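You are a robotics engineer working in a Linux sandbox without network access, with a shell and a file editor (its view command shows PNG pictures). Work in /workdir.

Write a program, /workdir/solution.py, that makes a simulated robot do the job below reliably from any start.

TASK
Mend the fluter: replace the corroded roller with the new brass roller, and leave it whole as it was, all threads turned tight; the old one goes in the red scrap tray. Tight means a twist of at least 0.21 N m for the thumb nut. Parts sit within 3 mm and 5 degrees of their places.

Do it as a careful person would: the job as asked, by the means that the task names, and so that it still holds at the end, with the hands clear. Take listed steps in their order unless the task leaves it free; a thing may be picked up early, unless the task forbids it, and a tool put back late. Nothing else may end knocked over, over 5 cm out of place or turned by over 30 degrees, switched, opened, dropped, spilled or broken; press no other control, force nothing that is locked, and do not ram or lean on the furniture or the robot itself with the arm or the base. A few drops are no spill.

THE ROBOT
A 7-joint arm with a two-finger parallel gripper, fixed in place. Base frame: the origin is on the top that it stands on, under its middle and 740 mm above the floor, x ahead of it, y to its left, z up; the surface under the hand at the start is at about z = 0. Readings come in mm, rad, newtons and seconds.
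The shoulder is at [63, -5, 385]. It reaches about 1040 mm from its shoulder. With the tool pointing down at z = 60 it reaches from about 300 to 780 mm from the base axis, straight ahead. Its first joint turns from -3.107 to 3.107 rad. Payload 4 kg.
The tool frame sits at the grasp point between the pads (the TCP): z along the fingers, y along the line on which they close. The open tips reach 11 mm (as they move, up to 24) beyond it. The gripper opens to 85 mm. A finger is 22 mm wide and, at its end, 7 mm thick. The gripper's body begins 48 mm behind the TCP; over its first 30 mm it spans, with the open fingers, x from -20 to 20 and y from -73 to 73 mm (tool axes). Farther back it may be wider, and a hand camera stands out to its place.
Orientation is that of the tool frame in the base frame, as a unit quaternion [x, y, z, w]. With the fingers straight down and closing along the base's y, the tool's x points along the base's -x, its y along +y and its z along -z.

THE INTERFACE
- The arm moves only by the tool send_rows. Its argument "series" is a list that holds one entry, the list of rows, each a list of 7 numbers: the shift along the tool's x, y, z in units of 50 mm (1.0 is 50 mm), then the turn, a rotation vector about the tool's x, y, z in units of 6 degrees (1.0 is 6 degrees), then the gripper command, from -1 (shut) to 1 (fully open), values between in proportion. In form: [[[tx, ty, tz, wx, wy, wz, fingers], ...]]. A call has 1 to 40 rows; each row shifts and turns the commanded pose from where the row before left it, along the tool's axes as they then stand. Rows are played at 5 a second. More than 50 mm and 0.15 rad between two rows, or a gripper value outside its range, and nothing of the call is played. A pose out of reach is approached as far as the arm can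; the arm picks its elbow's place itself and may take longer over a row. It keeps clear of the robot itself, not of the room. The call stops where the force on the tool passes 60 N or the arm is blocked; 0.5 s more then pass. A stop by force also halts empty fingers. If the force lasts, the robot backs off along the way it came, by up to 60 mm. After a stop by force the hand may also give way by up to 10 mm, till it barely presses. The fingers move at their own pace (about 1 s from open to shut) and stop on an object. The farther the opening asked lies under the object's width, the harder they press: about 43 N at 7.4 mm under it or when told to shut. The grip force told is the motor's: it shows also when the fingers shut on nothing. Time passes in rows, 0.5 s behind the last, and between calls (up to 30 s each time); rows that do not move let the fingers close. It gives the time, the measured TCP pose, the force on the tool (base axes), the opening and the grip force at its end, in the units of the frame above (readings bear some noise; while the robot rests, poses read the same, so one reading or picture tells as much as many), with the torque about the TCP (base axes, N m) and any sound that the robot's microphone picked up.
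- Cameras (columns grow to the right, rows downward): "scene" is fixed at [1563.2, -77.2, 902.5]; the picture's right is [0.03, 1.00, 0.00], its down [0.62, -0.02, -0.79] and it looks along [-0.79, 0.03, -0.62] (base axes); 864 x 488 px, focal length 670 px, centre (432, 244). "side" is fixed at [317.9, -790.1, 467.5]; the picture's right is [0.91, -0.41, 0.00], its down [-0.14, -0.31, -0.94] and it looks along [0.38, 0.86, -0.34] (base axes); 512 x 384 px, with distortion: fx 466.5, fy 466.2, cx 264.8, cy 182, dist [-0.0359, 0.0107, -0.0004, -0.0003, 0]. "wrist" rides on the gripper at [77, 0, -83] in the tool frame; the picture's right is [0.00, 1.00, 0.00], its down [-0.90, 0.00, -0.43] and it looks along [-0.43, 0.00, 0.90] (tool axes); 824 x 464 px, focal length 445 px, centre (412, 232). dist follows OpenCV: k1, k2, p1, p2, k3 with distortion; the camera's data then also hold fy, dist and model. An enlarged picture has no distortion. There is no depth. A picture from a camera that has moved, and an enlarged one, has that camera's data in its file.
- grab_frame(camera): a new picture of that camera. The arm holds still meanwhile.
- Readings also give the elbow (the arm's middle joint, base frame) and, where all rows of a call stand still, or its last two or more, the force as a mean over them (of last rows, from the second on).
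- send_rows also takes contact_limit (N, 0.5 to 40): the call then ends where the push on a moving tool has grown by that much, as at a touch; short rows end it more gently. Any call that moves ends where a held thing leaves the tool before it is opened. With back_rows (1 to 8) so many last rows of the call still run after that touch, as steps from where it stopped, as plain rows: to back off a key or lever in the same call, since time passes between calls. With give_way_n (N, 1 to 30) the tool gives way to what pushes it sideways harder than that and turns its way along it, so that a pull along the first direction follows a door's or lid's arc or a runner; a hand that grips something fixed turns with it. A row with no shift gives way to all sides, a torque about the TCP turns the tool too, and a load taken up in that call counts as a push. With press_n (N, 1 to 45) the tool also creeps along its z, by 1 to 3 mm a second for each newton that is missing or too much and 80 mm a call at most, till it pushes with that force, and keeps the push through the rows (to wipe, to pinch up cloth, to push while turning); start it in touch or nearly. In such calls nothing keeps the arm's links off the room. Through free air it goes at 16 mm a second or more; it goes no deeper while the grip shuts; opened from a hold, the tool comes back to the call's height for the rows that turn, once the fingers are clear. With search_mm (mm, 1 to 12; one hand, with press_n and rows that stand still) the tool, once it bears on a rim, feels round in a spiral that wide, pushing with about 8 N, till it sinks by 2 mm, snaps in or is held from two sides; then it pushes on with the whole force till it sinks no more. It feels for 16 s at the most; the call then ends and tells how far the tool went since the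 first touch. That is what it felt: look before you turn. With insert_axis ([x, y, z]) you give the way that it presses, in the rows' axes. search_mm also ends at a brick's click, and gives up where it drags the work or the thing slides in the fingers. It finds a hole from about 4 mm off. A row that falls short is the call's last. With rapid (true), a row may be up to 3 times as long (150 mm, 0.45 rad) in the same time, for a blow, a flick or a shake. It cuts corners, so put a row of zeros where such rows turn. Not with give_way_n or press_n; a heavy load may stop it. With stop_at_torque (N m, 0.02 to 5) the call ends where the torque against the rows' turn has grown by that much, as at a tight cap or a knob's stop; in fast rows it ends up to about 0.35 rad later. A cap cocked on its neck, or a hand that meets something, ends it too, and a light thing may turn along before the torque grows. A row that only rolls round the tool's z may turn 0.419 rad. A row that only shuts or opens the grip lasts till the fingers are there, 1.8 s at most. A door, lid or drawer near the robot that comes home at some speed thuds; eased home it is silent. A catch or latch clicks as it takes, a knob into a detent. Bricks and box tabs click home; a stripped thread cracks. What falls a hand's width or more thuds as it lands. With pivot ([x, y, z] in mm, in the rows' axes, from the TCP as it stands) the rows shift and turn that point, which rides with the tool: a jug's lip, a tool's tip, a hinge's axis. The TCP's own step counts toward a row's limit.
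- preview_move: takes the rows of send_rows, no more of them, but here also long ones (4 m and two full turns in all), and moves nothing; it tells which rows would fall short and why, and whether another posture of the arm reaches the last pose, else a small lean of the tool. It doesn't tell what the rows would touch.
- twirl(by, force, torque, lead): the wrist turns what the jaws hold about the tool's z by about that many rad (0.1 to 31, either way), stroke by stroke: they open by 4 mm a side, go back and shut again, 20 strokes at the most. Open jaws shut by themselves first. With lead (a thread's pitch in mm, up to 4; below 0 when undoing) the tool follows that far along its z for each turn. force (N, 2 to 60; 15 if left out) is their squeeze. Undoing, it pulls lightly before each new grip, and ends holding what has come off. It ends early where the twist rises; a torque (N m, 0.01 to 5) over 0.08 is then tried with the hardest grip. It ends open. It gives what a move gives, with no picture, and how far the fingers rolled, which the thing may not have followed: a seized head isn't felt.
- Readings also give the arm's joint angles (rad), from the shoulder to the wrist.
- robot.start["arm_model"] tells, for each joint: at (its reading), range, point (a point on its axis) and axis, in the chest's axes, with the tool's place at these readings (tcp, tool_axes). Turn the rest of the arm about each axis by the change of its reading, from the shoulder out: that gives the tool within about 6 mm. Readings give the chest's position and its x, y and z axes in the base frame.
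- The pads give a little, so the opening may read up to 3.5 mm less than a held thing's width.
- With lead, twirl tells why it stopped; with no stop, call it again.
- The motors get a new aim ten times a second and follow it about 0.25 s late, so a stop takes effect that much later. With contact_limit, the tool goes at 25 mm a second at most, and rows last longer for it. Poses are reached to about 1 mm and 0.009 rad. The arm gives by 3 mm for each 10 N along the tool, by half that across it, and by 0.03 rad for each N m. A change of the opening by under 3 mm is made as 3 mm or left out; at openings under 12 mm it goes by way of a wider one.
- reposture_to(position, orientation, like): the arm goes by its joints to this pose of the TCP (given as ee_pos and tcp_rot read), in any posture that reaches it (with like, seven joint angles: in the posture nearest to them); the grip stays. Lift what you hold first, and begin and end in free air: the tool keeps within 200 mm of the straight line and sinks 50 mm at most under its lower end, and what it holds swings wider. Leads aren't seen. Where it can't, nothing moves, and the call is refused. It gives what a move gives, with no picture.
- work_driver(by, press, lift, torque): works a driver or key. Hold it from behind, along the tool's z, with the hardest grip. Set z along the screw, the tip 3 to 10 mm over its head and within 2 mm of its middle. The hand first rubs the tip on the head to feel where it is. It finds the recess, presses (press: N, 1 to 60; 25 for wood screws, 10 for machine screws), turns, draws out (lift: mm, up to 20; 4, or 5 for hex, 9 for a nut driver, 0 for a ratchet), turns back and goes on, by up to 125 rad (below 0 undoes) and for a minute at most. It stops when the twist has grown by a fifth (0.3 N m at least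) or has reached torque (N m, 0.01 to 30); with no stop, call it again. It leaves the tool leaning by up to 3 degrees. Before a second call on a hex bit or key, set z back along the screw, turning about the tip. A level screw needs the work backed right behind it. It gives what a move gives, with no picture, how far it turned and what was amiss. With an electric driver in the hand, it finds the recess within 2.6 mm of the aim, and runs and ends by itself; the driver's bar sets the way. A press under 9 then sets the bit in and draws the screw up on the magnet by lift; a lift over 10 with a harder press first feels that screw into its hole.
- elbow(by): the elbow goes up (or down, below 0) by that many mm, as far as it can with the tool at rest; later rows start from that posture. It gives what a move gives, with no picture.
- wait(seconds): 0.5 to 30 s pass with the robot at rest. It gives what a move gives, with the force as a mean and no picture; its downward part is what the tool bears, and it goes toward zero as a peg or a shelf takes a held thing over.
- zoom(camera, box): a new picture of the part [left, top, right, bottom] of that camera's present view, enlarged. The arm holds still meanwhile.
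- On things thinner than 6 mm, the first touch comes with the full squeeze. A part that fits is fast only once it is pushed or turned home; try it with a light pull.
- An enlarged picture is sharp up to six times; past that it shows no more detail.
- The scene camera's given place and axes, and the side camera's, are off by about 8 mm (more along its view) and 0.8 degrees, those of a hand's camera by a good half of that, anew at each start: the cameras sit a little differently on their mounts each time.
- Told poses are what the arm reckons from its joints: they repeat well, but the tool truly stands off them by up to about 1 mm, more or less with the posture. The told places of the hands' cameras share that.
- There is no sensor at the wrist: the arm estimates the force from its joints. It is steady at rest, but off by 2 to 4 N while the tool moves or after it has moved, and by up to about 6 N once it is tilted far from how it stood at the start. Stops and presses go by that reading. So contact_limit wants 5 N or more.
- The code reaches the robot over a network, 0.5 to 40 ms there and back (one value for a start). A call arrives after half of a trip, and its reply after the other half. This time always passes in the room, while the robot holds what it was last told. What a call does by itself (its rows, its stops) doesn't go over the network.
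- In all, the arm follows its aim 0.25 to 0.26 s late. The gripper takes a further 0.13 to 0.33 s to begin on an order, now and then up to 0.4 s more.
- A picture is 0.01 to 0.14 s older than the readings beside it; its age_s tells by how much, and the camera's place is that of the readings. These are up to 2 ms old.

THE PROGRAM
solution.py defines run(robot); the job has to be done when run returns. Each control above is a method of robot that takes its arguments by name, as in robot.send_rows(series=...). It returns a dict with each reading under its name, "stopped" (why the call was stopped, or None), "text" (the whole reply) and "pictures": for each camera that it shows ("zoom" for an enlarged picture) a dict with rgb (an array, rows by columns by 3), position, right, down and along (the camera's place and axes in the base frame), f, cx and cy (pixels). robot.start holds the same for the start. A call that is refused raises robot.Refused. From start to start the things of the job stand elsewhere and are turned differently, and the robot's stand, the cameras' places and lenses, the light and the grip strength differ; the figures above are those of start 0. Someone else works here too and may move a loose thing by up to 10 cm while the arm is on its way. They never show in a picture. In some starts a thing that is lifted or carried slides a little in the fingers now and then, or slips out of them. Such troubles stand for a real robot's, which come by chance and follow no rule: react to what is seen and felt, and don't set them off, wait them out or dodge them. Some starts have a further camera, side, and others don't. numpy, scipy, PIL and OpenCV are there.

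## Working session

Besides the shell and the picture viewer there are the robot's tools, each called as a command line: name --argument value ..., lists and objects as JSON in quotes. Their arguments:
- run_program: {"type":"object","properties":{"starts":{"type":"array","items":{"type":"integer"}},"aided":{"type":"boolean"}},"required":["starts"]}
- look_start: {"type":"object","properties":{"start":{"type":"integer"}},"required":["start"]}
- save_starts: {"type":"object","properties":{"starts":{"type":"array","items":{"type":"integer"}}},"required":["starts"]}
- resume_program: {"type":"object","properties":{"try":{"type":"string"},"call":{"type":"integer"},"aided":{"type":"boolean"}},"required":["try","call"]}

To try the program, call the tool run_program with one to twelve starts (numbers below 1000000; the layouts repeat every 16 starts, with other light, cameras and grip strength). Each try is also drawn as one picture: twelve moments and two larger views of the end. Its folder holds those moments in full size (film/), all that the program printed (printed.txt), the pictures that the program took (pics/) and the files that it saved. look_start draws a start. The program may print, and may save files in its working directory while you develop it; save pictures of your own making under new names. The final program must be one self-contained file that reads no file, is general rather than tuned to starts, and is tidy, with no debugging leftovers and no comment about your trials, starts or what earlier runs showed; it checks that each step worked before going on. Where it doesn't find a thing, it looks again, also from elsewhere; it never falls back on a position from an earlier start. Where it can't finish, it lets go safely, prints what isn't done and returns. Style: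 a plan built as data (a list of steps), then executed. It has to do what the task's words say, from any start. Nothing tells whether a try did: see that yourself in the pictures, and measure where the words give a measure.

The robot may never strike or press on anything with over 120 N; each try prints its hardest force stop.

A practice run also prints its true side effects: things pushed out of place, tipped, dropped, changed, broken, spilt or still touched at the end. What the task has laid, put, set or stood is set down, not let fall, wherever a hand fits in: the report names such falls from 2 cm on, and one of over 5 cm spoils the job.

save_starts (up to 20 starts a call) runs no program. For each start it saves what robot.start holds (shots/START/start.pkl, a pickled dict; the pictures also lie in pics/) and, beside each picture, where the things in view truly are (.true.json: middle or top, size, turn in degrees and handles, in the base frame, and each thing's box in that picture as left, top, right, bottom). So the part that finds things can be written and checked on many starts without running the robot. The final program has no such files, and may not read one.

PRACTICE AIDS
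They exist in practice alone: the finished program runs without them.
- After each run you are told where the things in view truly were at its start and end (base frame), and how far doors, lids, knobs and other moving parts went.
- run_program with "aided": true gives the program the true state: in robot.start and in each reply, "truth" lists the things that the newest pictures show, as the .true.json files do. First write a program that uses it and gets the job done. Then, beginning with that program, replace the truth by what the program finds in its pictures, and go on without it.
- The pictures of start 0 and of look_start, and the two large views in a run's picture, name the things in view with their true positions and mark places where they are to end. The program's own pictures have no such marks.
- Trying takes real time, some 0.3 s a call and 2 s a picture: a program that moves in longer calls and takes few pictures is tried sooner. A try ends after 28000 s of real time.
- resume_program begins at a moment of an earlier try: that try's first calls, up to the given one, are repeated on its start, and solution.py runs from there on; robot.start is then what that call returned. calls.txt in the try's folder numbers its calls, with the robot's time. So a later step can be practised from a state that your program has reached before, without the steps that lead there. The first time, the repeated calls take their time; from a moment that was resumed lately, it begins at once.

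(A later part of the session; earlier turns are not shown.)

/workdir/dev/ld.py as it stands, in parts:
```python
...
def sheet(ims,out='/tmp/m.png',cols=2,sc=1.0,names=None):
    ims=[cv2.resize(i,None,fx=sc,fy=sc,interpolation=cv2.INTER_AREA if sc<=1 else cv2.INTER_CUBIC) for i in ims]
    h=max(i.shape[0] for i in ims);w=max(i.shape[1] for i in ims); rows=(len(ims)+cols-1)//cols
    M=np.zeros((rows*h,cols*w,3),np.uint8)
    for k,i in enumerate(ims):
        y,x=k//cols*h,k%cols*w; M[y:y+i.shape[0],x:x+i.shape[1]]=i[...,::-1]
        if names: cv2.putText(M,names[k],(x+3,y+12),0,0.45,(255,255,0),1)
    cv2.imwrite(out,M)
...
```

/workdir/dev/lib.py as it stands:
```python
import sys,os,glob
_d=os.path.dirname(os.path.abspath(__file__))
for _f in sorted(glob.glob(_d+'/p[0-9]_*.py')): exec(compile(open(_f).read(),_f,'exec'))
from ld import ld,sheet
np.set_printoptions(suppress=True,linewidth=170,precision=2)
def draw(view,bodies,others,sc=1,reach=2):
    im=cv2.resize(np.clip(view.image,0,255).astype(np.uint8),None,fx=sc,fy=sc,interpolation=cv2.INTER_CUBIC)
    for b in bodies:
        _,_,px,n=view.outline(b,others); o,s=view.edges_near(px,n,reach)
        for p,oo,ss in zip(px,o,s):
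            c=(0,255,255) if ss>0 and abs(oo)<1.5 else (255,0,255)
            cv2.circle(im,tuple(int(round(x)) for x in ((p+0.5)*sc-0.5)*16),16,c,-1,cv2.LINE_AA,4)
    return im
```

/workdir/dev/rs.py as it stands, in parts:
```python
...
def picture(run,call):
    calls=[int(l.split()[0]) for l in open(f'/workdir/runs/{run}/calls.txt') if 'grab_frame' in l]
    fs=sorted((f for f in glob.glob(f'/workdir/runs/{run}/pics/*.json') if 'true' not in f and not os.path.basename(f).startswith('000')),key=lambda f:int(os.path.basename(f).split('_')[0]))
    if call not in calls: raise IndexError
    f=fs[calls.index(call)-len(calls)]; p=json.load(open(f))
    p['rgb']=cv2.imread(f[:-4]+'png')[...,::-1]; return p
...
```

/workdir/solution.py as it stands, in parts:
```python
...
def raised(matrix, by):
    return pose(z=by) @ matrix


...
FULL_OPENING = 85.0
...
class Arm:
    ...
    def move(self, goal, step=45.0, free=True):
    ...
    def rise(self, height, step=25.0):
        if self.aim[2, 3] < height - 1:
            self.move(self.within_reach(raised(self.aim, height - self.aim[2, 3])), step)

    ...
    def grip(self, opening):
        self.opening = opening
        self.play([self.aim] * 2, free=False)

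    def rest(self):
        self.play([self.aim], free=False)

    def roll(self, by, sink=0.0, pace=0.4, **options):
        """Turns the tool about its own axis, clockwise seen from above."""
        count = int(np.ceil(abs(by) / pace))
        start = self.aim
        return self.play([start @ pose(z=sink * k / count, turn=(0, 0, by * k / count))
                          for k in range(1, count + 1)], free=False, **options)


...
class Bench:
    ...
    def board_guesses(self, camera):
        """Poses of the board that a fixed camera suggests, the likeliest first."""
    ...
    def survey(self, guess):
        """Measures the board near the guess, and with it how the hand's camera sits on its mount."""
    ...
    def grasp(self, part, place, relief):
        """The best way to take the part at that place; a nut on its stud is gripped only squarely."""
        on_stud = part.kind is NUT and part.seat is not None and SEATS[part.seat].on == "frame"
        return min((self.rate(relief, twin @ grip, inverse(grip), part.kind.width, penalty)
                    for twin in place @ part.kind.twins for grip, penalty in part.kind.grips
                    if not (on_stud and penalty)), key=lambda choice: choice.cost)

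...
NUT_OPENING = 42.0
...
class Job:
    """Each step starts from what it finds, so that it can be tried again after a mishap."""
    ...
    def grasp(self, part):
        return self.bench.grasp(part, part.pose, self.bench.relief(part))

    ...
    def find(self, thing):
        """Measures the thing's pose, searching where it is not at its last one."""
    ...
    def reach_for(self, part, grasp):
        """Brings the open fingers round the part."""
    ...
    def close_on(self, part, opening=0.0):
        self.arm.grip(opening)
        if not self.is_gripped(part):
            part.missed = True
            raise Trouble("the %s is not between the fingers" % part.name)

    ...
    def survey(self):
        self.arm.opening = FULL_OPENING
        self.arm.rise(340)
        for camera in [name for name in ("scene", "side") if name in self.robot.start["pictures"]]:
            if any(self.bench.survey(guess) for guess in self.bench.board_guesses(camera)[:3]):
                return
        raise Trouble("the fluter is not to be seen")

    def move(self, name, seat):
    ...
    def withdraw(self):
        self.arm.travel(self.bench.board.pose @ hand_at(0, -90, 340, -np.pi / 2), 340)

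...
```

run_program --starts '[44,45,46,47,48,49,50,51,56,57,58,59]'

```text
start 44: the program ran to its end; ended at 917 s after 438 calls; force stops 0; side effects: none; picture: runs/033_start44/film.png
truly, at the start (base frame, mm): new brass roller middle [722.0, 49.0, 33.0], turned 45.0 degrees; top roller middle [565.0, -99.0, 72.0], turned 45.0 degrees; green yoke middle [559.0, -106.0, 88.0], turned 45.0 degrees; thumb nut middle [508.0, -133.0, 106.0], turned 45.0 degrees; thumb nut middle [610.0, -79.0, 106.0], turned 45.0 degrees; corroded roller middle [558.0, -106.0, 46.0], turned 45.0 degrees; red scrap tray top [792.0, -21.0, 13.0], turned 45.0 degrees; fluter frame middle [559.0, -106.0, 60.0], turned 45.0 degrees; fluter work board middle [569.0, -117.0, 20.0], turned 45.0 degrees; fluter leaflet middle [344.0, 122.0, 133.0], turned 42.0 degrees; red scrap tray middle [792.0, -21.0, 22.0], turned 45.0 degrees
truly, at the end (base frame, mm): new brass roller middle [559.0, -105.0, 46.0], turned 45.0 degrees; top roller middle [565.0, -98.0, 72.0], turned 45.0 degrees; green yoke middle [559.0, -106.0, 88.0], turned 44.0 degrees; thumb nut middle [508.0, -132.0, 106.0], turned 89.0 degrees; thumb nut middle [610.0, -78.0, 106.0], turned -56.0 degrees; corroded roller middle [793.0, -23.0, 26.0], turned 45.0 degrees; red scrap tray top [792.0, -21.0, 13.0], turned 45.0 degrees; fluter frame middle [559.0, -105.0, 60.0], turned 45.0 degrees; fluter work board middle [569.0, -116.0, 20.0], turned 45.0 degrees; red scrap tray middle [792.0, -21.0, 22.0], turned 45.0 degrees
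The fluter is mended, and the corroded roller lies in the scrap tray.

start 45: the program ran to its end; ended at 805 s after 373 calls; force stops 0; side effects: none; picture: runs/033_start45/film.png
truly, at the start (base frame, mm): new brass roller middle [476.0, 545.0, 33.0], turned 90.0 degrees; top roller middle [469.0, 329.0, 72.0], turned 90.0 degrees; green yoke middle [470.0, 320.0, 88.0], turned 90.0 degrees; thumb nut middle [453.0, 265.0, 106.0], turned 90.0 degrees; thumb nut middle [487.0, 375.0, 106.0], turned 90.0 degrees; corroded roller middle [470.0, 320.0, 46.0], turned 90.0 degrees; red scrap tray top [575.0, 545.0, 13.0], turned 90.0 degrees; fluter leaflet middle [200.0, 287.0, 133.0], turned 92.0 degrees
truly, at the end (base frame, mm): new brass roller middle [470.0, 322.0, 46.0], turned 89.0 degrees; top roller middle [470.0, 330.0, 72.0], turned 90.0 degrees; green yoke middle [471.0, 320.0, 88.0], turned 90.0 degrees; thumb nut middle [453.0, 265.0, 106.0], turned 45.0 degrees; thumb nut middle [487.0, 375.0, 106.0], turned 56.0 degrees; corroded roller middle [576.0, 536.0, 26.0], turned 90.0 degrees; red scrap tray top [575.0, 545.0, 13.0], turned 90.0 degrees; fluter frame middle [470.0, 320.0, 60.0], turned 90.0 degrees; fluter work board middle [485.0, 320.0, 20.0], turned 90.0 degrees; red scrap tray middle [575.0, 545.0, 22.0], turned 90.0 degrees; fluter leaflet middle [200.0, 287.0, 133.0], turned 92.0 degrees
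The fluter is mended, and the corroded roller lies in the scrap tray.

start 46: the program ran to its end; ended at 807 s after 371 calls; force stops 0; side effects: none; picture: runs/033_start46/film.png
truly, at the start (base frame, mm): new brass roller middle [722.0, 49.0, 33.0], turned 45.0 degrees; top roller middle [565.0, -99.0, 72.0], turned 45.0 degrees; green yoke middle [559.0, -106.0, 88.0], turned 45.0 degrees; thumb nut middle [508.0, -133.0, 106.0], turned 45.0 degrees; thumb nut middle [610.0, -79.0, 106.0], turned 45.0 degrees; corroded roller middle [558.0, -106.0, 46.0], turned 45.0 degrees; red scrap tray top [798.0, -5.0, 13.0], turned 48.0 degrees; fluter frame middle [559.0, -106.0, 60.0], turned 45.0 degrees; fluter work board middle [569.0, -117.0, 20.0], turned 45.0 degrees; fluter leaflet middle [359.0, 70.0, 133.0], turned 45.0 degrees
truly, at the end (base frame, mm): new brass roller middle [560.0, -106.0, 46.0], turned 45.0 degrees; top roller middle [567.0, -99.0, 72.0], turned 45.0 degrees; green yoke middle [560.0, -106.0, 88.0], turned 45.0 degrees; thumb nut middle [509.0, -133.0, 106.0], turned 22.0 degrees; thumb nut middle [610.0, -79.0, 106.0], turned 22.0 degrees; corroded roller middle [801.0, -5.0, 26.0], turned 48.0 degrees; red scrap tray top [799.0, -5.0, 13.0], turned 48.0 degrees; fluter frame middle [560.0, -106.0, 60.0], turned 45.0 degrees; fluter work board middle [570.0, -117.0, 20.0], turned 45.0 degrees; red scrap tray middle [799.0, -5.0, 22.0], turned 48.0 degrees; fluter leaflet middle [359.0, 70.0, 133.0], turned 45.0 degrees
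The fluter is mended, and the corroded roller lies in the scrap tray.

start 47: the program ran to its end; ended at 812 s after 377 calls; force stops 0; side effects: none; picture: runs/033_start47/film.png
truly, at the start (base frame, mm): new brass roller middle [476.0, 545.0, 33.0], turned 90.0 degrees; top roller middle [469.0, 329.0, 72.0], turned 90.0 degrees; green yoke middle [470.0, 320.0, 88.0], turned 90.0 degrees; thumb nut middle [453.0, 265.0, 106.0], turned 90.0 degrees; thumb nut middle [487.0, 375.0, 106.0], turned 90.0 degrees; corroded roller middle [470.0, 320.0, 46.0], turned 90.0 degrees; red scrap tray top [575.0, 545.0, 13.0], turned 90.0 degrees
truly, at the end (base frame, mm): new brass roller middle [470.0, 321.0, 46.0], turned 90.0 degrees; top roller middle [471.0, 330.0, 72.0], turned 90.0 degrees; green yoke middle [470.0, 321.0, 88.0], turned 90.0 degrees; thumb nut middle [453.0, 265.0, 106.0], turned 48.0 degrees; thumb nut middle [487.0, 375.0, 106.0], turned 57.0 degrees; corroded roller middle [578.0, 536.0, 26.0], turned 90.0 degrees; red scrap tray top [575.0, 545.0, 13.0], turned 90.0 degrees; fluter frame middle [470.0, 320.0, 60.0], turned 90.0 degrees; fluter work board middle [485.0, 320.0, 20.0], turned 90.0 degrees; red scrap tray middle [575.0, 545.0, 22.0], turned 90.0 degrees; fluter leaflet middle [203.0, 278.0, 133.0], turned 88.0 degrees
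The fluter is mended, and the corroded roller lies in the scrap tray.

start 48: the program ran to its end; ended at 809 s after 377 calls; force stops 0; side effects: none; picture: runs/033_start48/film.png
truly, at the start (base frame, mm): new brass roller middle [722.0, 49.0, 33.0], turned 45.0 degrees; top roller middle [565.0, -99.0, 72.0], turned 45.0 degrees; green yoke middle [559.0, -106.0, 88.0], turned 45.0 degrees; thumb nut middle [508.0, -133.0, 106.0], turned 45.0 degrees; thumb nut middle [610.0, -79.0, 106.0], turned 45.0 degrees; corroded roller middle [558.0, -106.0, 46.0], turned 45.0 degrees; red scrap tray top [792.0, -21.0, 13.0], turned 45.0 degrees; fluter frame middle [559.0, -106.0, 60.0], turned 45.0 degrees; fluter work board middle [569.0, -117.0, 20.0], turned 45.0 degrees; fluter leaflet middle [353.0, 88.0, 133.0], turned 40.0 degrees; red scrap tray middle [792.0, -21.0, 22.0], turned 45.0 degrees
truly, at the end (base frame, mm): new brass roller middle [558.0, -106.0, 46.0], turned 45.0 degrees; top roller middle [566.0, -100.0, 72.0], turned 45.0 degrees; green yoke middle [560.0, -105.0, 88.0], turned 45.0 degrees; thumb nut middle [508.0, -132.0, 106.0], turned 24.0 degrees; thumb nut middle [610.0, -79.0, 106.0], turned -15.0 degrees; corroded roller middle [796.0, -21.0, 26.0], turned 46.0 degrees; red scrap tray top [793.0, -21.0, 13.0], turned 45.0 degrees; fluter frame middle [559.0, -106.0, 60.0], turned 45.0 degrees; fluter work board middle [570.0, -117.0, 20.0], turned 45.0 degrees; red scrap tray middle [793.0, -21.0, 22.0], turned 45.0 degrees; fluter leaflet middle [353.0, 88.0, 133.0], turned 40.0 degrees
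The fluter is mended, and the corroded roller lies in the scrap tray.

start 49: the program ran to its end; ended at 847 s after 394 calls; force stops 0; side effects: none; picture: runs/033_start49/film.png
truly, at the start (base frame, mm): new brass roller middle [476.0, 545.0, 33.0], turned 90.0 degrees; top roller middle [469.0, 329.0, 72.0], turned 90.0 degrees; green yoke middle [470.0, 320.0, 88.0], turned 90.0 degrees; thumb nut middle [453.0, 265.0, 106.0], turned 90.0 degrees; thumb nut middle [487.0, 375.0, 106.0], turned 90.0 degrees; corroded roller middle [470.0, 320.0, 46.0], turned 90.0 degrees; red scrap tray top [575.0, 545.0, 13.0], turned 90.0 degrees; fluter leaflet middle [186.0, 332.0, 133.0], turned 95.0 degrees; fluter frame middle [470.0, 320.0, 60.0], turned 90.0 degrees; fluter work board middle [485.0, 320.0, 20.0], turned 90.0 degrees
truly, at the end (base frame, mm): new brass roller middle [471.0, 320.0, 46.0], turned 90.0 degrees; top roller middle [471.0, 330.0, 72.0], turned 90.0 degrees; green yoke middle [470.0, 319.0, 88.0], turned 90.0 degrees; thumb nut middle [453.0, 265.0, 106.0], turned 51.0 degrees; thumb nut middle [487.0, 375.0, 106.0], turned 69.0 degrees; corroded roller middle [576.0, 536.0, 26.0], turned 90.0 degrees; red scrap tray top [575.0, 545.0, 13.0], turned 90.0 degrees; fluter frame middle [470.0, 320.0, 60.0], turned 90.0 degrees; fluter work board middle [485.0, 320.0, 20.0], turned 90.0 degrees; red scrap tray middle [575.0, 545.0, 22.0], turned 90.0 degrees; fluter leaflet middle [186.0, 332.0, 133.0], turned 95.0 degrees
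The fluter is mended, and the corroded roller lies in the scrap tray.

start 50: the program ran to its end; ended at 852 s after 397 calls; force stops 0; side effects: none; picture: runs/033_start50/film.png
truly, at the start (base frame, mm): new brass roller middle [476.0, 545.0, 33.0], turned 90.0 degrees; top roller middle [469.0, 330.0, 72.0], turned 90.0 degrees; green yoke middle [470.0, 320.0, 88.0], turned 90.0 degrees; thumb nut middle [453.0, 265.0, 106.0], turned 90.0 degrees; thumb nut middle [487.0, 375.0, 106.0], turned 90.0 degrees; corroded roller middle [469.0, 320.0, 46.0], turned 90.0 degrees; red scrap tray top [575.0, 545.0, 13.0], turned 90.0 degrees; fluter leaflet middle [212.0, 329.0, 133.0], turned 91.0 degrees; fluter frame middle [470.0, 320.0, 60.0], turned 90.0 degrees; fluter work board middle [485.0, 320.0, 20.0], turned 90.0 degrees
truly, at the end (base frame, mm): new brass roller middle [470.0, 319.0, 46.0], turned 90.0 degrees; top roller middle [469.0, 331.0, 72.0], turned 90.0 degrees; green yoke middle [470.0, 320.0, 88.0], turned 90.0 degrees; thumb nut middle [453.0, 265.0, 106.0], turned 48.0 degrees; thumb nut middle [487.0, 375.0, 106.0], turned 58.0 degrees; corroded roller middle [576.0, 535.0, 26.0], turned 90.0 degrees; red scrap tray top [575.0, 545.0, 13.0], turned 90.0 degrees; fluter frame middle [470.0, 320.0, 60.0], turned 90.0 degrees; fluter work board middle [485.0, 320.0, 20.0], turned 90.0 degrees; red scrap tray middle [575.0, 545.0, 22.0], turned 90.0 degrees; fluter leaflet middle [212.0, 329.0, 133.0], turned 91.0 degrees
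The fluter is mended, and the corroded roller lies in the scrap tray.

start 51: the program ran to its end; ended at 803 s after 382 calls; force stops 0; side effects: none; picture: runs/033_start51/film.png
truly, at the start (base frame, mm): new brass roller middle [375.0, 156.0, 33.0], turned 135.0 degrees; top roller middle [523.0, -1.0, 72.0], turned 135.0 degrees; green yoke middle [530.0, -7.0, 88.0], turned 135.0 degrees; thumb nut middle [557.0, -58.0, 106.0], turned 135.0 degrees; thumb nut middle [503.0, 44.0, 106.0], turned 135.0 degrees; corroded roller middle [530.0, -7.0, 46.0], turned 135.0 degrees; red scrap tray top [487.0, 200.0, 13.0], turned 131.0 degrees; fluter leaflet middle [360.0, -240.0, 133.0], turned 142.0 degrees; fluter frame middle [530.0, -7.0, 60.0], turned 135.0 degrees; fluter work board middle [541.0, 4.0, 20.0], turned 135.0 degrees
truly, at the end (base frame, mm): new brass roller middle [531.0, -7.0, 46.0], turned 135.0 degrees; top roller middle [524.0, 1.0, 72.0], turned 135.0 degrees; green yoke middle [531.0, -5.0, 88.0], turned 135.0 degrees; thumb nut middle [558.0, -58.0, 106.0], turned 105.0 degrees; thumb nut middle [504.0, 44.0, 106.0], turned 142.0 degrees; corroded roller middle [490.0, 201.0, 26.0], turned 131.0 degrees; red scrap tray top [488.0, 200.0, 13.0], turned 131.0 degrees; fluter frame middle [531.0, -7.0, 60.0], turned 135.0 degrees; fluter work board middle [541.0, 4.0, 20.0], turned 135.0 degrees; red scrap tray middle [488.0, 200.0, 22.0], turned 131.0 degrees
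The fluter is mended, and the corroded roller lies in the scrap tray.

start 56: the program ran to its end; ended at 867 s after 376 calls; force stops 0; side effects: none; picture: runs/033_start56/film.png
truly, at the start (base frame, mm): new brass roller middle [722.0, 49.0, 33.0], turned 45.0 degrees; top roller middle [565.0, -99.0, 72.0], turned 45.0 degrees; green yoke middle [559.0, -106.0, 88.0], turned 45.0 degrees; thumb nut middle [508.0, -133.0, 106.0], turned 45.0 degrees; thumb nut middle [610.0, -79.0, 106.0], turned 45.0 degrees; corroded roller middle [558.0, -106.0, 46.0], turned 45.0 degrees; red scrap tray top [792.0, -21.0, 13.0], turned 45.0 degrees; fluter leaflet middle [353.0, 113.0, 133.0], turned 48.0 degrees
truly, at the end (base frame, mm): new brass roller middle [560.0, -106.0, 46.0], turned 45.0 degrees; top roller middle [567.0, -99.0, 72.0], turned 45.0 degrees; green yoke middle [559.0, -106.0, 88.0], turned 45.0 degrees; thumb nut middle [508.0, -133.0, 106.0], turned 74.0 degrees; thumb nut middle [610.0, -79.0, 106.0], turned 18.0 degrees; corroded roller middle [793.0, -22.0, 26.0], turned 45.0 degrees; red scrap tray top [792.0, -21.0, 13.0], turned 45.0 degrees; fluter frame middle [559.0, -106.0, 60.0], turned 45.0 degrees; fluter work board middle [570.0, -117.0, 20.0], turned 45.0 degrees; red scrap tray middle [792.0, -21.0, 22.0], turned 45.0 degrees
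The fluter is mended, and the corroded roller lies in the scrap tray.

start 57: the program ran to its end; ended at 803 s after 373 calls; force stops 0; side effects: none; picture: runs/033_start57/film.png
truly, at the start (base frame, mm): new brass roller middle [375.0, 227.0, 33.0], turned 135.0 degrees; top roller middle [523.0, 70.0, 72.0], turned 135.0 degrees; green yoke middle [530.0, 64.0, 88.0], turned 135.0 degrees; thumb nut middle [557.0, 13.0, 106.0], turned 135.0 degrees; thumb nut middle [503.0, 115.0, 106.0], turned 135.0 degrees; corroded roller middle [530.0, 63.0, 46.0], turned 135.0 degrees; red scrap tray top [432.0, 305.0, 13.0], turned -54.0 degrees; fluter frame middle [530.0, 64.0, 60.0], turned 135.0 degrees; red scrap tray middle [432.0, 305.0, 22.0], turned -54.0 degrees; fluter work board middle [541.0, 74.0, 20.0], turned 135.0 degrees; fluter leaflet middle [353.0, -177.0, 133.0], turned 129.0 degrees
truly, at the end (base frame, mm): new brass roller middle [531.0, 63.0, 46.0], turned 135.0 degrees; top roller middle [524.0, 71.0, 72.0], turned 135.0 degrees; green yoke middle [530.0, 65.0, 88.0], turned 135.0 degrees; thumb nut middle [557.0, 13.0, 106.0], turned 112.0 degrees; thumb nut middle [504.0, 115.0, 106.0], turned 141.0 degrees; corroded roller middle [433.0, 303.0, 26.0], turned 126.0 degrees; red scrap tray top [432.0, 305.0, 13.0], turned -54.0 degrees; fluter frame middle [530.0, 64.0, 60.0], turned 135.0 degrees; fluter work board middle [541.0, 75.0, 20.0], turned 135.0 degrees; red scrap tray middle [432.0, 305.0, 22.0], turned -54.0 degrees
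The fluter is mended, and the corroded roller lies in the scrap tray.

start 58: the program ran to its end; ended at 853 s after 406 calls; force stops 0; side effects: none; picture: runs/033_start58/film.png
truly, at the start (base frame, mm): new brass roller middle [446.0, 156.0, 33.0], turned 135.0 degrees; top roller middle [594.0, -1.0, 72.0], turned 135.0 degrees; green yoke middle [601.0, -7.0, 88.0], turned 135.0 degrees; thumb nut middle [628.0, -58.0, 106.0], turned 135.0 degrees; thumb nut middle [574.0, 44.0, 106.0], turned 135.0 degrees; corroded roller middle [601.0, -7.0, 46.0], turned 135.0 degrees; red scrap tray top [522.0, 209.0, 13.0], turned 121.0 degrees; red scrap tray middle [522.0, 209.0, 22.0], turned 121.0 degrees
truly, at the end (base frame, mm): new brass roller middle [602.0, -8.0, 46.0], turned 135.0 degrees; top roller middle [596.0, 0.0, 72.0], turned 135.0 degrees; green yoke middle [602.0, -7.0, 88.0], turned 135.0 degrees; thumb nut middle [629.0, -58.0, 106.0], turned 108.0 degrees; thumb nut middle [575.0, 44.0, 106.0], turned 108.0 degrees; corroded roller middle [523.0, 209.0, 26.0], turned 121.0 degrees; red scrap tray top [522.0, 209.0, 13.0], turned 121.0 degrees; fluter frame middle [602.0, -7.0, 60.0], turned 135.0 degrees; fluter work board middle [612.0, 3.0, 20.0], turned 135.0 degrees; red scrap tray middle [522.0, 209.0, 22.0], turned 121.0 degrees; fluter leaflet middle [479.0, -261.0, 133.0], turned 137.0 degrees
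The fluter is mended, and the corroded roller lies in the scrap tray.

start 59: the program ran to its end; ended at 889 s after 413 calls; force stops 0; side effects: none; picture: runs/033_start59/film.png
truly, at the start (base frame, mm): new brass roller middle [476.0, 545.0, 33.0], turned 90.0 degrees; top roller middle [469.0, 329.0, 72.0], turned 90.0 degrees; green yoke middle [470.0, 320.0, 88.0], turned 90.0 degrees; thumb nut middle [453.0, 265.0, 106.0], turned 90.0 degrees; thumb nut middle [487.0, 375.0, 106.0], turned 90.0 degrees; corroded roller middle [470.0, 320.0, 46.0], turned 90.0 degrees; red scrap tray top [575.0, 545.0, 13.0], turned 90.0 degrees; fluter leaflet middle [173.0, 337.0, 133.0], turned 102.0 degrees; fluter frame middle [470.0, 320.0, 60.0], turned 90.0 degrees; fluter work board middle [485.0, 320.0, 20.0], turned 90.0 degrees
truly, at the end (base frame, mm): new brass roller middle [471.0, 321.0, 46.0], turned 90.0 degrees; top roller middle [471.0, 330.0, 72.0], turned 90.0 degrees; green yoke middle [471.0, 320.0, 88.0], turned 90.0 degrees; thumb nut middle [454.0, 265.0, 106.0], turned 60.0 degrees; thumb nut middle [488.0, 375.0, 106.0], turned 67.0 degrees; corroded roller middle [578.0, 535.0, 26.0], turned 91.0 degrees; red scrap tray top [576.0, 545.0, 13.0], turned 90.0 degrees; fluter frame middle [471.0, 320.0, 60.0], turned 90.0 degrees; fluter work board middle [485.0, 320.0, 20.0], turned 90.0 degrees; red scrap tray middle [576.0, 545.0, 22.0], turned 90.0 degrees
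The fluter is mended, and the corroded roller lies in the scrap tray.
```

```bash
cd /workdir; cmp solution.py runs/033_start44/solution.py && echo same; ls runs/033_start44 runs/033_start44/film | tr '\n' ' '; echo; ls runs/033_start44/pics | head -8 | tr '\n' ' '; echo; head -5 runs/033_start44/calls.txt; for s in 44 45 46 47 48 49 50 51 56 57 58 59; do echo "$s: frames $(grep -c grab_frame runs/033_start$s/calls.txt) twirls $(grep -c twirl runs/033_start$s/calls.txt) repost $(grep -c reposture runs/033_start$s/calls.txt) | $(grep grab_frame runs/033_start$s/calls.txt | awk '{printf "%s ",$1}')"; done; cat dev/ld.py | head -30
```

```text
same
runs/033_start44: calls.txt film film.png pics printed.txt solution.py  runs/033_start44/film: 00_0s.png 01_32s.png 02_68s.png 03_104s.png 04_150s.png 05_214s.png 06_298s.png 07_415s.png 08_571s.png 09_675s.png 10_810s.png 11_917s.png 
000_scene.json 000_scene.png 000_side.json 000_side.png 000_wrist.json 000_wrist.png 002_scene.json 002_scene.png 
1 1.1 s send_rows
2 1.2 s grab_frame
3 6.7 s send_rows
4 7.4 s send_rows
5 7.4 s grab_frame
44: frames 48 twirls 2 repost 0 | 2 5 8 11 14 59 66 70 115 118 122 130 133 137 146 155 159 168 175 180 189 196 201 210 214 223 228 237 245 250 263 266 270 279 286 291 300 307 311 319 326 368 372 380 387 429 432 436 
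45: frames 39 twirls 2 repost 0 | 1 4 7 10 13 52 59 63 102 109 113 122 129 134 143 150 155 164 168 175 180 189 196 201 210 217 222 231 238 242 250 261 303 307 315 322 364 367 371 
46: frames 39 twirls 2 repost 0 | 2 5 8 11 14 53 60 64 103 110 114 123 130 135 144 151 156 165 169 176 181 190 198 203 212 219 224 233 240 244 252 259 301 305 313 320 362 365 369 
47: frames 39 twirls 2 repost 1 | 1 7 10 13 16 55 62 66 105 112 116 125 132 137 146 153 158 167 171 178 183 192 200 205 214 221 226 235 242 246 254 265 307 311 319 326 368 371 375 
48: frames 39 twirls 2 repost 0 | 2 5 8 11 14 59 66 70 109 116 120 129 136 141 150 157 162 171 175 182 187 196 204 209 218 225 230 239 246 250 258 265 307 311 319 326 368 371 375 
49: frames 42 twirls 2 repost 0 | 1 4 7 10 13 56 59 63 72 79 83 122 129 133 142 149 154 163 170 175 184 188 195 200 209 217 222 231 238 243 252 259 263 271 282 324 328 336 343 385 388 392 
50: frames 42 twirls 2 repost 0 | 1 4 7 10 13 52 59 63 102 109 113 122 129 134 147 150 154 163 172 177 186 190 199 204 213 224 229 238 245 250 259 266 270 278 285 327 331 339 346 388 391 395 
51: frames 39 twirls 2 repost 0 | 1 4 7 10 13 52 59 63 102 117 121 130 137 142 151 158 163 172 176 183 188 197 205 210 219 226 231 240 247 251 259 266 308 312 320 331 373 376 380 
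56: frames 42 twirls 3 repost 0 | 2 5 8 11 14 53 60 64 103 110 114 123 130 135 144 151 156 165 169 176 181 190 198 203 212 219 224 233 240 244 252 263 305 309 313 316 320 328 336 367 370 374 
57: frames 39 twirls 2 repost 0 | 2 5 8 11 14 53 60 64 103 110 114 123 130 135 144 151 156 165 169 178 183 192 200 205 214 221 226 235 242 246 254 261 303 307 315 322 364 367 371 
58: frames 40 twirls 2 repost 0 | 1 4 7 10 13 52 59 63 102 109 113 122 155 164 169 178 185 190 199 203 210 215 224 232 237 246 253 258 267 275 279 287 294 336 340 348 355 397 400 404 
59: frames 45 twirls 2 repost 0 | 2 5 8 11 14 53 60 64 103 110 114 130 133 137 145 148 152 161 170 175 184 191 196 205 209 218 223 232 240 245 254 261 266 275 282 286 294 301 343 347 355 362 404 407 411 
import pickle, cv2, glob, numpy as np, sys
def ld(f):
    d=pickle.load(open(f,'rb')); p=d['pic']
    if p['rgb'].ndim<3: p['rgb']=cv2.imdecode(p['rgb'],1)
    return d
def sheet(ims,out='/tmp/m.png',cols=2,sc=1.0,names=None):
    ims=[cv2.resize(i,None,fx=sc,fy=sc,interpolation=cv2.INTER_AREA if sc<=1 else cv2.INTER_CUBIC) for i in ims]
    h=max(i.shape[0] for i in ims);w=max(i.shape[1] for i in ims); rows=(len(ims)+cols-1)//cols
    M=np.zeros((rows*h,cols*w,3),np.uint8)
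    for k,i in enumerate(ims):
        y,x=k//cols*h,k%cols*w; M[y:y+i.shape[0],x:x+i.shape[1]]=i[...,::-1]
        if names: cv2.putText(M,names[k],(x+3,y+12),0,0.45,(255,255,0),1)
    cv2.imwrite(out,M)
if __name__=='__main__':
    fs=sys.argv[3:]; sheet([ld(f)['pic']['rgb'] for f in fs],cols=int(sys.argv[1]),sc=float(sys.argv[2]),names=[f[-34:-4] for f in fs])
```

View /workdir/runs/033_start44/film.png

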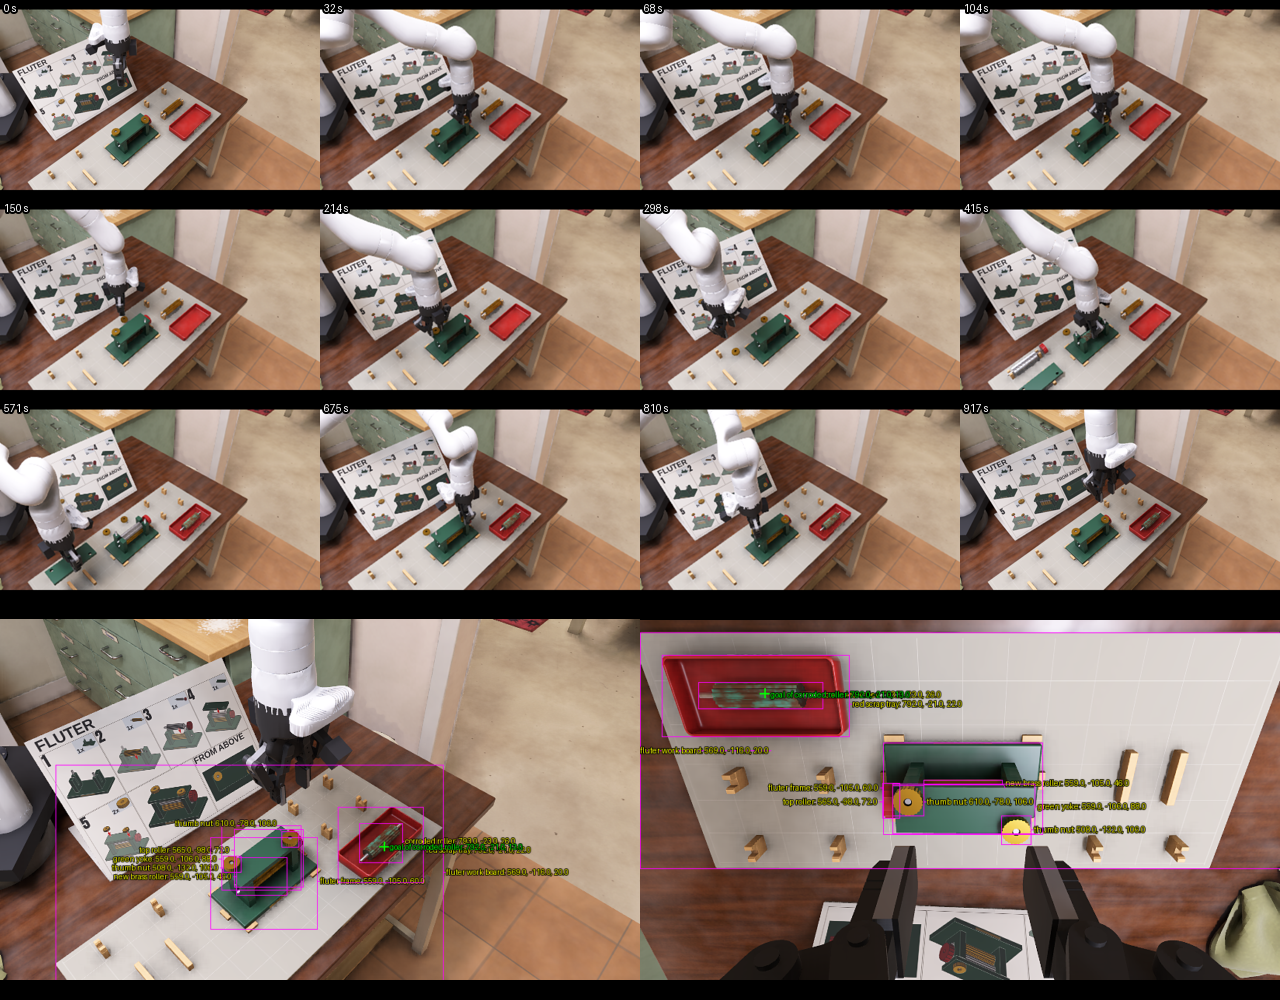

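```bash
cd /workdir; cat > /tmp/s1.py <<'EOF'
import sys; sys.path.insert(0,'/workdir/dev')
from rs import *
W={44:[115,118,122,130,133,137,250,263,266,270],49:[59,63,72,79,83],50:[134,147,150,154,163],56:[305,309,313,316,320],58:[113,122,155,164,169],59:[114,130,133,137,145,148,152,161,170,175]}
ims=[];names=[]
for s,cs in W.items():
    for c in cs:
        ims.append(np.ascontiguousarray(picture(f'033_start{s}',c)['rgb'])); names.append(f'{s}:{c}')
ims=[cv2.resize(i,(330,186),interpolation=cv2.INTER_AREA) for i in ims]
sheet(ims,'/tmp/m.png',cols=5,names=names)
EOF
python3 /tmp/s1.py; awk '$1>=113 && $1<=156' runs/033_start58/calls.txt | awk '{printf "%s:%s ",$1,$2}'; echo;  awk '$1>=296 && $1<=372' runs/033_start56/calls.txt | awk '{printf "%s:%s%s ",$1,$2,($4=="send_rows"?"":"("$4")")}'
```

```text
113:261.2 114:263.1 115:265.4 116:267.4 117:268.9 118:270.3 119:272.1 120:276.6 121:277.3 122:277.3 123:278.2 124:281.4 125:282.3 126:284.2 127:285.4 128:287.3 129:288.2 130:290.1 131:291.0 132:293.0 133:294.0 134:296.0 135:297.0 136:299.2 137:300.1 138:302.0 139:303.0 140:305.0 141:306.1 142:308.1 143:309.2 144:311.1 145:312.3 146:314.4 147:315.5 148:317.4 149:318.7 150:320.6 151:323.6 152:324.3 153:328.9 154:329.6 155:329.6 156:330.5 
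296:623.2(twirl) 297:624.0 298:625.1 299:626.6 300:630.3 301:631.5 302:632.6 303:635.4 304:636.1 305:636.1(grab_frame) 306:637.9 307:641.4 308:642.1 309:642.2(grab_frame) 310:644.4 311:646.2 312:646.9 313:646.9(grab_frame) 314:648.4 315:649.1 316:649.2(grab_frame) 317:655.6 318:659.1 319:659.9 320:659.9(grab_frame) 321:661.9 322:664.2 323:665.7 324:667.3 325:669.5 326:671.2 327:672.0 328:672.0(grab_frame) 329:673.1 330:675.8 331:677.1 332:678.3 333:679.3 334:681.4 335:682.1 336:682.2(grab_frame) 337:683.3 338:685.6 339:688.1 340:689.9 341:694.9 342:696.2 343:700.5 344:702.7 345:707.5 346:709.0 347:713.3 348:715.3 349:720.2 350:721.3 351:722.0 352:726.3 353:728.3 354:733.0 355:734.3 356:798.6(twirl) 357:799.9 358:839.3(twirl) 359:840.5 360:841.9 361:843.6 362:846.9 363:848.0 364:849.1 365:850.8 366:851.5 367:851.5(grab_frame) 368:853.9 369:854.6 370:854.6(grab_frame) 371:857.0 372:861.0 
```

View /tmp/m.png

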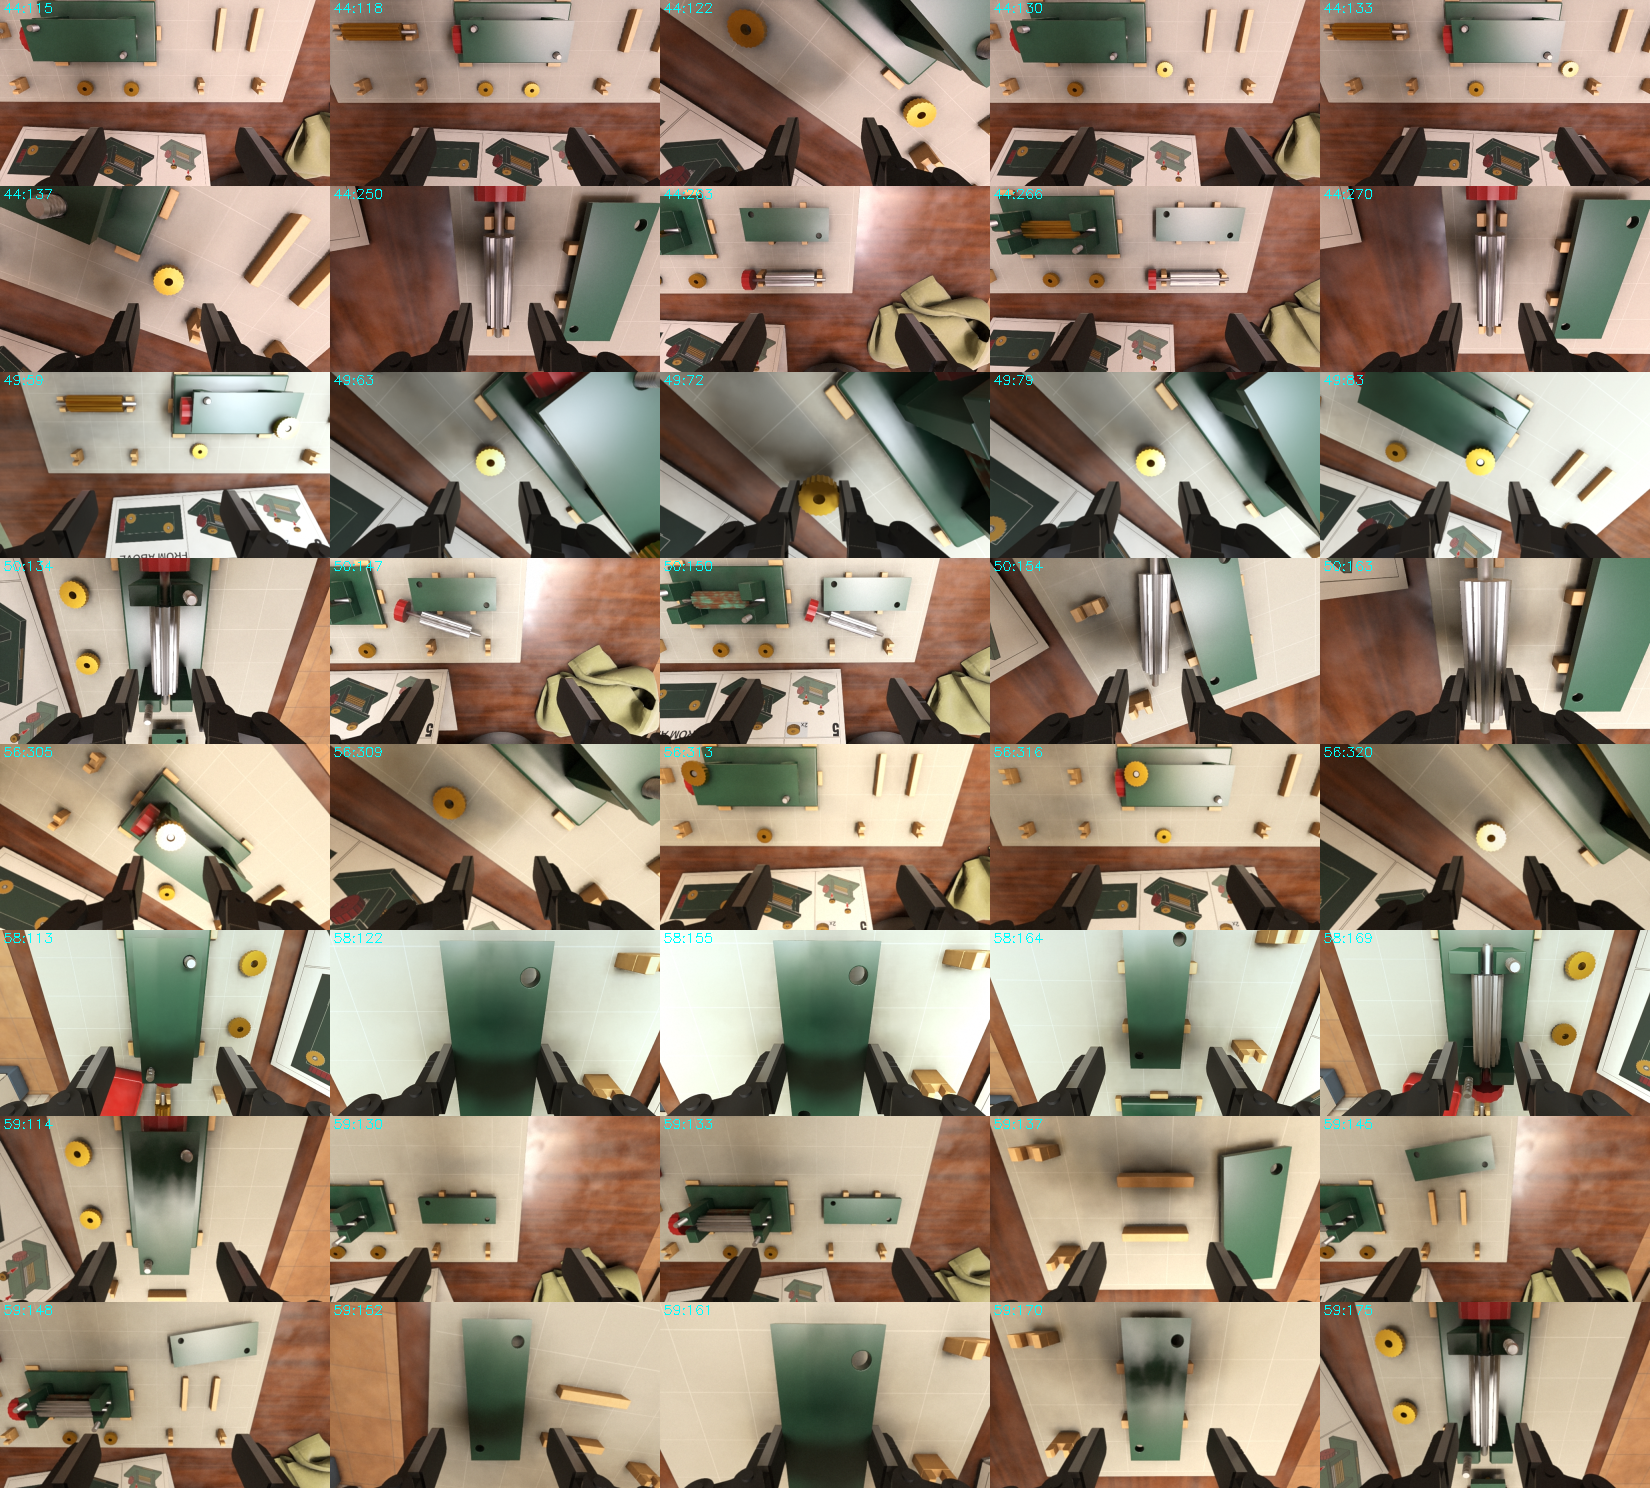

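```bash
cd /workdir; cp solution.py /tmp/final.py; cp solution.py dev/final_033.py; cat >> solution.py <<'EOF'


def run(robot):
    job = Job(robot)
    job.arm.opening = FULL_OPENING
    job.arm.rise(340)
    assert any(job.bench.survey(g) for g in job.bench.board_guesses("scene")[:3])
    for name in ("knob-side nut", "far nut"):
        nut = job.bench.named[name]
        job.find(nut)
        job.reach_for(nut, job.grasp(nut))
        job.close_on(nut)
        zero, out = job.arm.reading["ft_torque"][2], []
        for _ in range(30):
            job.arm.roll(0.004)
            job.arm.rest()
            out.append(round(abs(job.arm.reading["ft_torque"][2] - zero), 2))
            if out[-1] >= 0.23:
                break
        print(name, "twist per 0.004 rad:", out)
        job.arm.grip(NUT_OPENING)
        job.arm.move(raised(job.arm.aim, 40), 10.0)
    job.withdraw()
EOF
tail -1 runs/033_start45/calls.txt; tail -1 runs/033_start58/calls.txt
```

```text
373 805.4 s send_rows
406 852.9 s send_rows
```

resume_program --try "033_start45" --call 373

```text
start 45: the program ran to its end; ended at 852 s after 41 calls; force stops 0; side effects: none; picture: runs/034_start45/film.png
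truly, at the start (base frame, mm): new brass roller middle [476.0, 545.0, 33.0], turned 90.0 degrees; top roller middle [469.0, 329.0, 72.0], turned 90.0 degrees; green yoke middle [470.0, 320.0, 88.0], turned 90.0 degrees; thumb nut middle [453.0, 265.0, 106.0], turned 90.0 degrees; thumb nut middle [487.0, 375.0, 106.0], turned 90.0 degrees; corroded roller middle [470.0, 320.0, 46.0], turned 90.0 degrees; red scrap tray top [575.0, 545.0, 13.0], turned 90.0 degrees; fluter leaflet middle [200.0, 287.0, 133.0], turned 92.0 degrees
truly, at the end (base frame, mm): new brass roller middle [470.0, 322.0, 46.0], turned 89.0 degrees; top roller middle [470.0, 330.0, 72.0], turned 90.0 degrees; green yoke middle [471.0, 320.0, 88.0], turned 90.0 degrees; thumb nut middle [453.0, 265.0, 106.0], turned 44.0 degrees; thumb nut middle [487.0, 375.0, 106.0], turned 56.0 degrees; corroded roller middle [576.0, 536.0, 26.0], turned 90.0 degrees; red scrap tray top [575.0, 545.0, 13.0], turned 90.0 degrees; fluter frame middle [470.0, 320.0, 60.0], turned 90.0 degrees; fluter work board middle [485.0, 320.0, 20.0], turned 90.0 degrees; red scrap tray middle [575.0, 545.0, 22.0], turned 90.0 degrees; fluter leaflet middle [200.0, 287.0, 133.0], turned 92.0 degrees
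knob-side nut twist per 0.004 rad: [0.45]
far nut twist per 0.004 rad: [0.19, 0.17, 0.13, 0.1, 0.24]
```

```bash
cd /workdir; cp dev/final_033.py solution.py; cat >> solution.py <<'EOF'


def run(robot):
    job = Job(robot)
    job.arm.opening = FULL_OPENING
    job.arm.rise(340)
    assert any(job.bench.survey(g) for g in job.bench.board_guesses("scene")[:3])
    for name in ("knob-side nut", "far nut"):
        nut = job.bench.named[name]
        job.find(nut)
        job.reach_for(nut, job.grasp(nut))
        job.arm.rest()
        zero, out = job.arm.reading["ft_torque"][2], []
        job.close_on(nut)
        for _ in range(25):
            job.arm.roll(0.006)
            job.arm.rest()
            out.append(round(job.arm.reading["ft_torque"][2] - zero, 2))
            if len(out) >= 3 and min(out[-3:]) >= 0.25:
                break
        print(name, "zero", zero, "twist against each further 0.006 rad:", out)
        job.arm.grip(NUT_OPENING)
        job.arm.move(raised(job.arm.aim, 40), 10.0)
    job.withdraw()
EOF
```

```text
(no output)
```

resume_program --try "033_start45" --call 373

```text
start 45: the program ran to its end; ended at 899 s after 105 calls; force stops 0; side effects: none; picture: runs/035_start45/film.png
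truly, at the start (base frame, mm): new brass roller middle [476.0, 545.0, 33.0], turned 90.0 degrees; top roller middle [469.0, 329.0, 72.0], turned 90.0 degrees; green yoke middle [470.0, 320.0, 88.0], turned 90.0 degrees; thumb nut middle [453.0, 265.0, 106.0], turned 90.0 degrees; thumb nut middle [487.0, 375.0, 106.0], turned 90.0 degrees; corroded roller middle [470.0, 320.0, 46.0], turned 90.0 degrees; red scrap tray top [575.0, 545.0, 13.0], turned 90.0 degrees; fluter leaflet middle [200.0, 287.0, 133.0], turned 92.0 degrees
truly, at the end (base frame, mm): new brass roller middle [470.0, 322.0, 46.0], turned 89.0 degrees; top roller middle [470.0, 330.0, 72.0], turned 90.0 degrees; green yoke middle [470.0, 320.0, 88.0], turned 90.0 degrees; thumb nut middle [452.0, 265.0, 106.0], turned 41.0 degrees; thumb nut middle [487.0, 375.0, 106.0], turned 54.0 degrees; corroded roller middle [576.0, 536.0, 26.0], turned 90.0 degrees; red scrap tray top [575.0, 545.0, 13.0], turned 90.0 degrees; fluter frame middle [470.0, 320.0, 60.0], turned 90.0 degrees; fluter work board middle [485.0, 320.0, 20.0], turned 90.0 degrees; red scrap tray middle [575.0, 545.0, 22.0], turned 90.0 degrees; fluter leaflet middle [200.0, 287.0, 133.0], turned 92.0 degrees
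knob-side nut zero 0.11 twist against each further 0.006 rad: [0.34, 0.01, 0.13, 0.37, 0.24, 0.36, 0.0, 0.31, 0.15, 0.26, 0.33, 0.28]
far nut zero 0.09 twist against each further 0.006 rad: [0.04, 0.2, 0.11, 0.28, 0.16, 0.14, 0.26, 0.31, 0.14, 0.13, 0.3, 0.2, 0.27, 0.37, 0.05, 0.32, 0.33, 0.19, 0.32, 0.08, 0.32, 0.11, 0.41, 0.26, 0.6]
```

resume_program --try "033_start57" --call 373

```text
start 57: the program ran to its end; ended at 893 s after 97 calls; force stops 0; side effects: none; picture: runs/036_start57/film.png
truly, at the start (base frame, mm): new brass roller middle [375.0, 227.0, 33.0], turned 135.0 degrees; top roller middle [523.0, 70.0, 72.0], turned 135.0 degrees; green yoke middle [530.0, 64.0, 88.0], turned 135.0 degrees; thumb nut middle [557.0, 13.0, 106.0], turned 135.0 degrees; thumb nut middle [503.0, 115.0, 106.0], turned 135.0 degrees; corroded roller middle [530.0, 63.0, 46.0], turned 135.0 degrees; red scrap tray top [432.0, 305.0, 13.0], turned -54.0 degrees; fluter frame middle [530.0, 64.0, 60.0], turned 135.0 degrees; red scrap tray middle [432.0, 305.0, 22.0], turned -54.0 degrees; fluter work board middle [541.0, 74.0, 20.0], turned 135.0 degrees; fluter leaflet middle [353.0, -177.0, 133.0], turned 129.0 degrees
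truly, at the end (base frame, mm): new brass roller middle [531.0, 63.0, 46.0], turned 135.0 degrees; top roller middle [523.0, 72.0, 72.0], turned 135.0 degrees; green yoke middle [530.0, 65.0, 88.0], turned 135.0 degrees; thumb nut middle [557.0, 13.0, 106.0], turned 111.0 degrees; thumb nut middle [504.0, 115.0, 106.0], turned 137.0 degrees; corroded roller middle [433.0, 303.0, 26.0], turned 126.0 degrees; red scrap tray top [432.0, 305.0, 13.0], turned -54.0 degrees; fluter frame middle [530.0, 64.0, 60.0], turned 135.0 degrees; fluter work board middle [541.0, 75.0, 20.0], turned 135.0 degrees; red scrap tray middle [432.0, 305.0, 22.0], turned -54.0 degrees
knob-side nut zero 0.08 twist against each further 0.006 rad: [0.03, 0.02, -0.12, 0.19, 0.04, -0.18, 0.01, 0.05, 0.09, 0.05, 0.03, 0.0, 0.0, -0.05, -0.04, -0.08, -0.06, -0.09, -0.11, -0.12, -0.11, -0.16, -0.14, -0.2, -0.23]
far nut zero 0.0 twist against each further 0.006 rad: [0.08, 0.38, 0.11, 0.3, 0.01, 0.38, 0.36, 0.37]
```

```bash
cd /workdir; cp dev/final_033.py solution.py; cmp solution.py runs/033_start44/solution.py && echo "final restored"; python3 - <<'EOF'
import sys,glob,cv2; sys.path.insert(0,'/workdir/dev')
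from ld import sheet
S=[44,45,46,47,48,49,50,51,56,57,58,59]
ims=[cv2.imread(f'/workdir/runs/033_start{s}/film.png')[620:980,:,::-1].copy() for s in S]
sheet(ims,'/tmp/m.png',cols=2,sc=0.7,names=[str(s) for s in S])
EOF
```

```text
final restored
```

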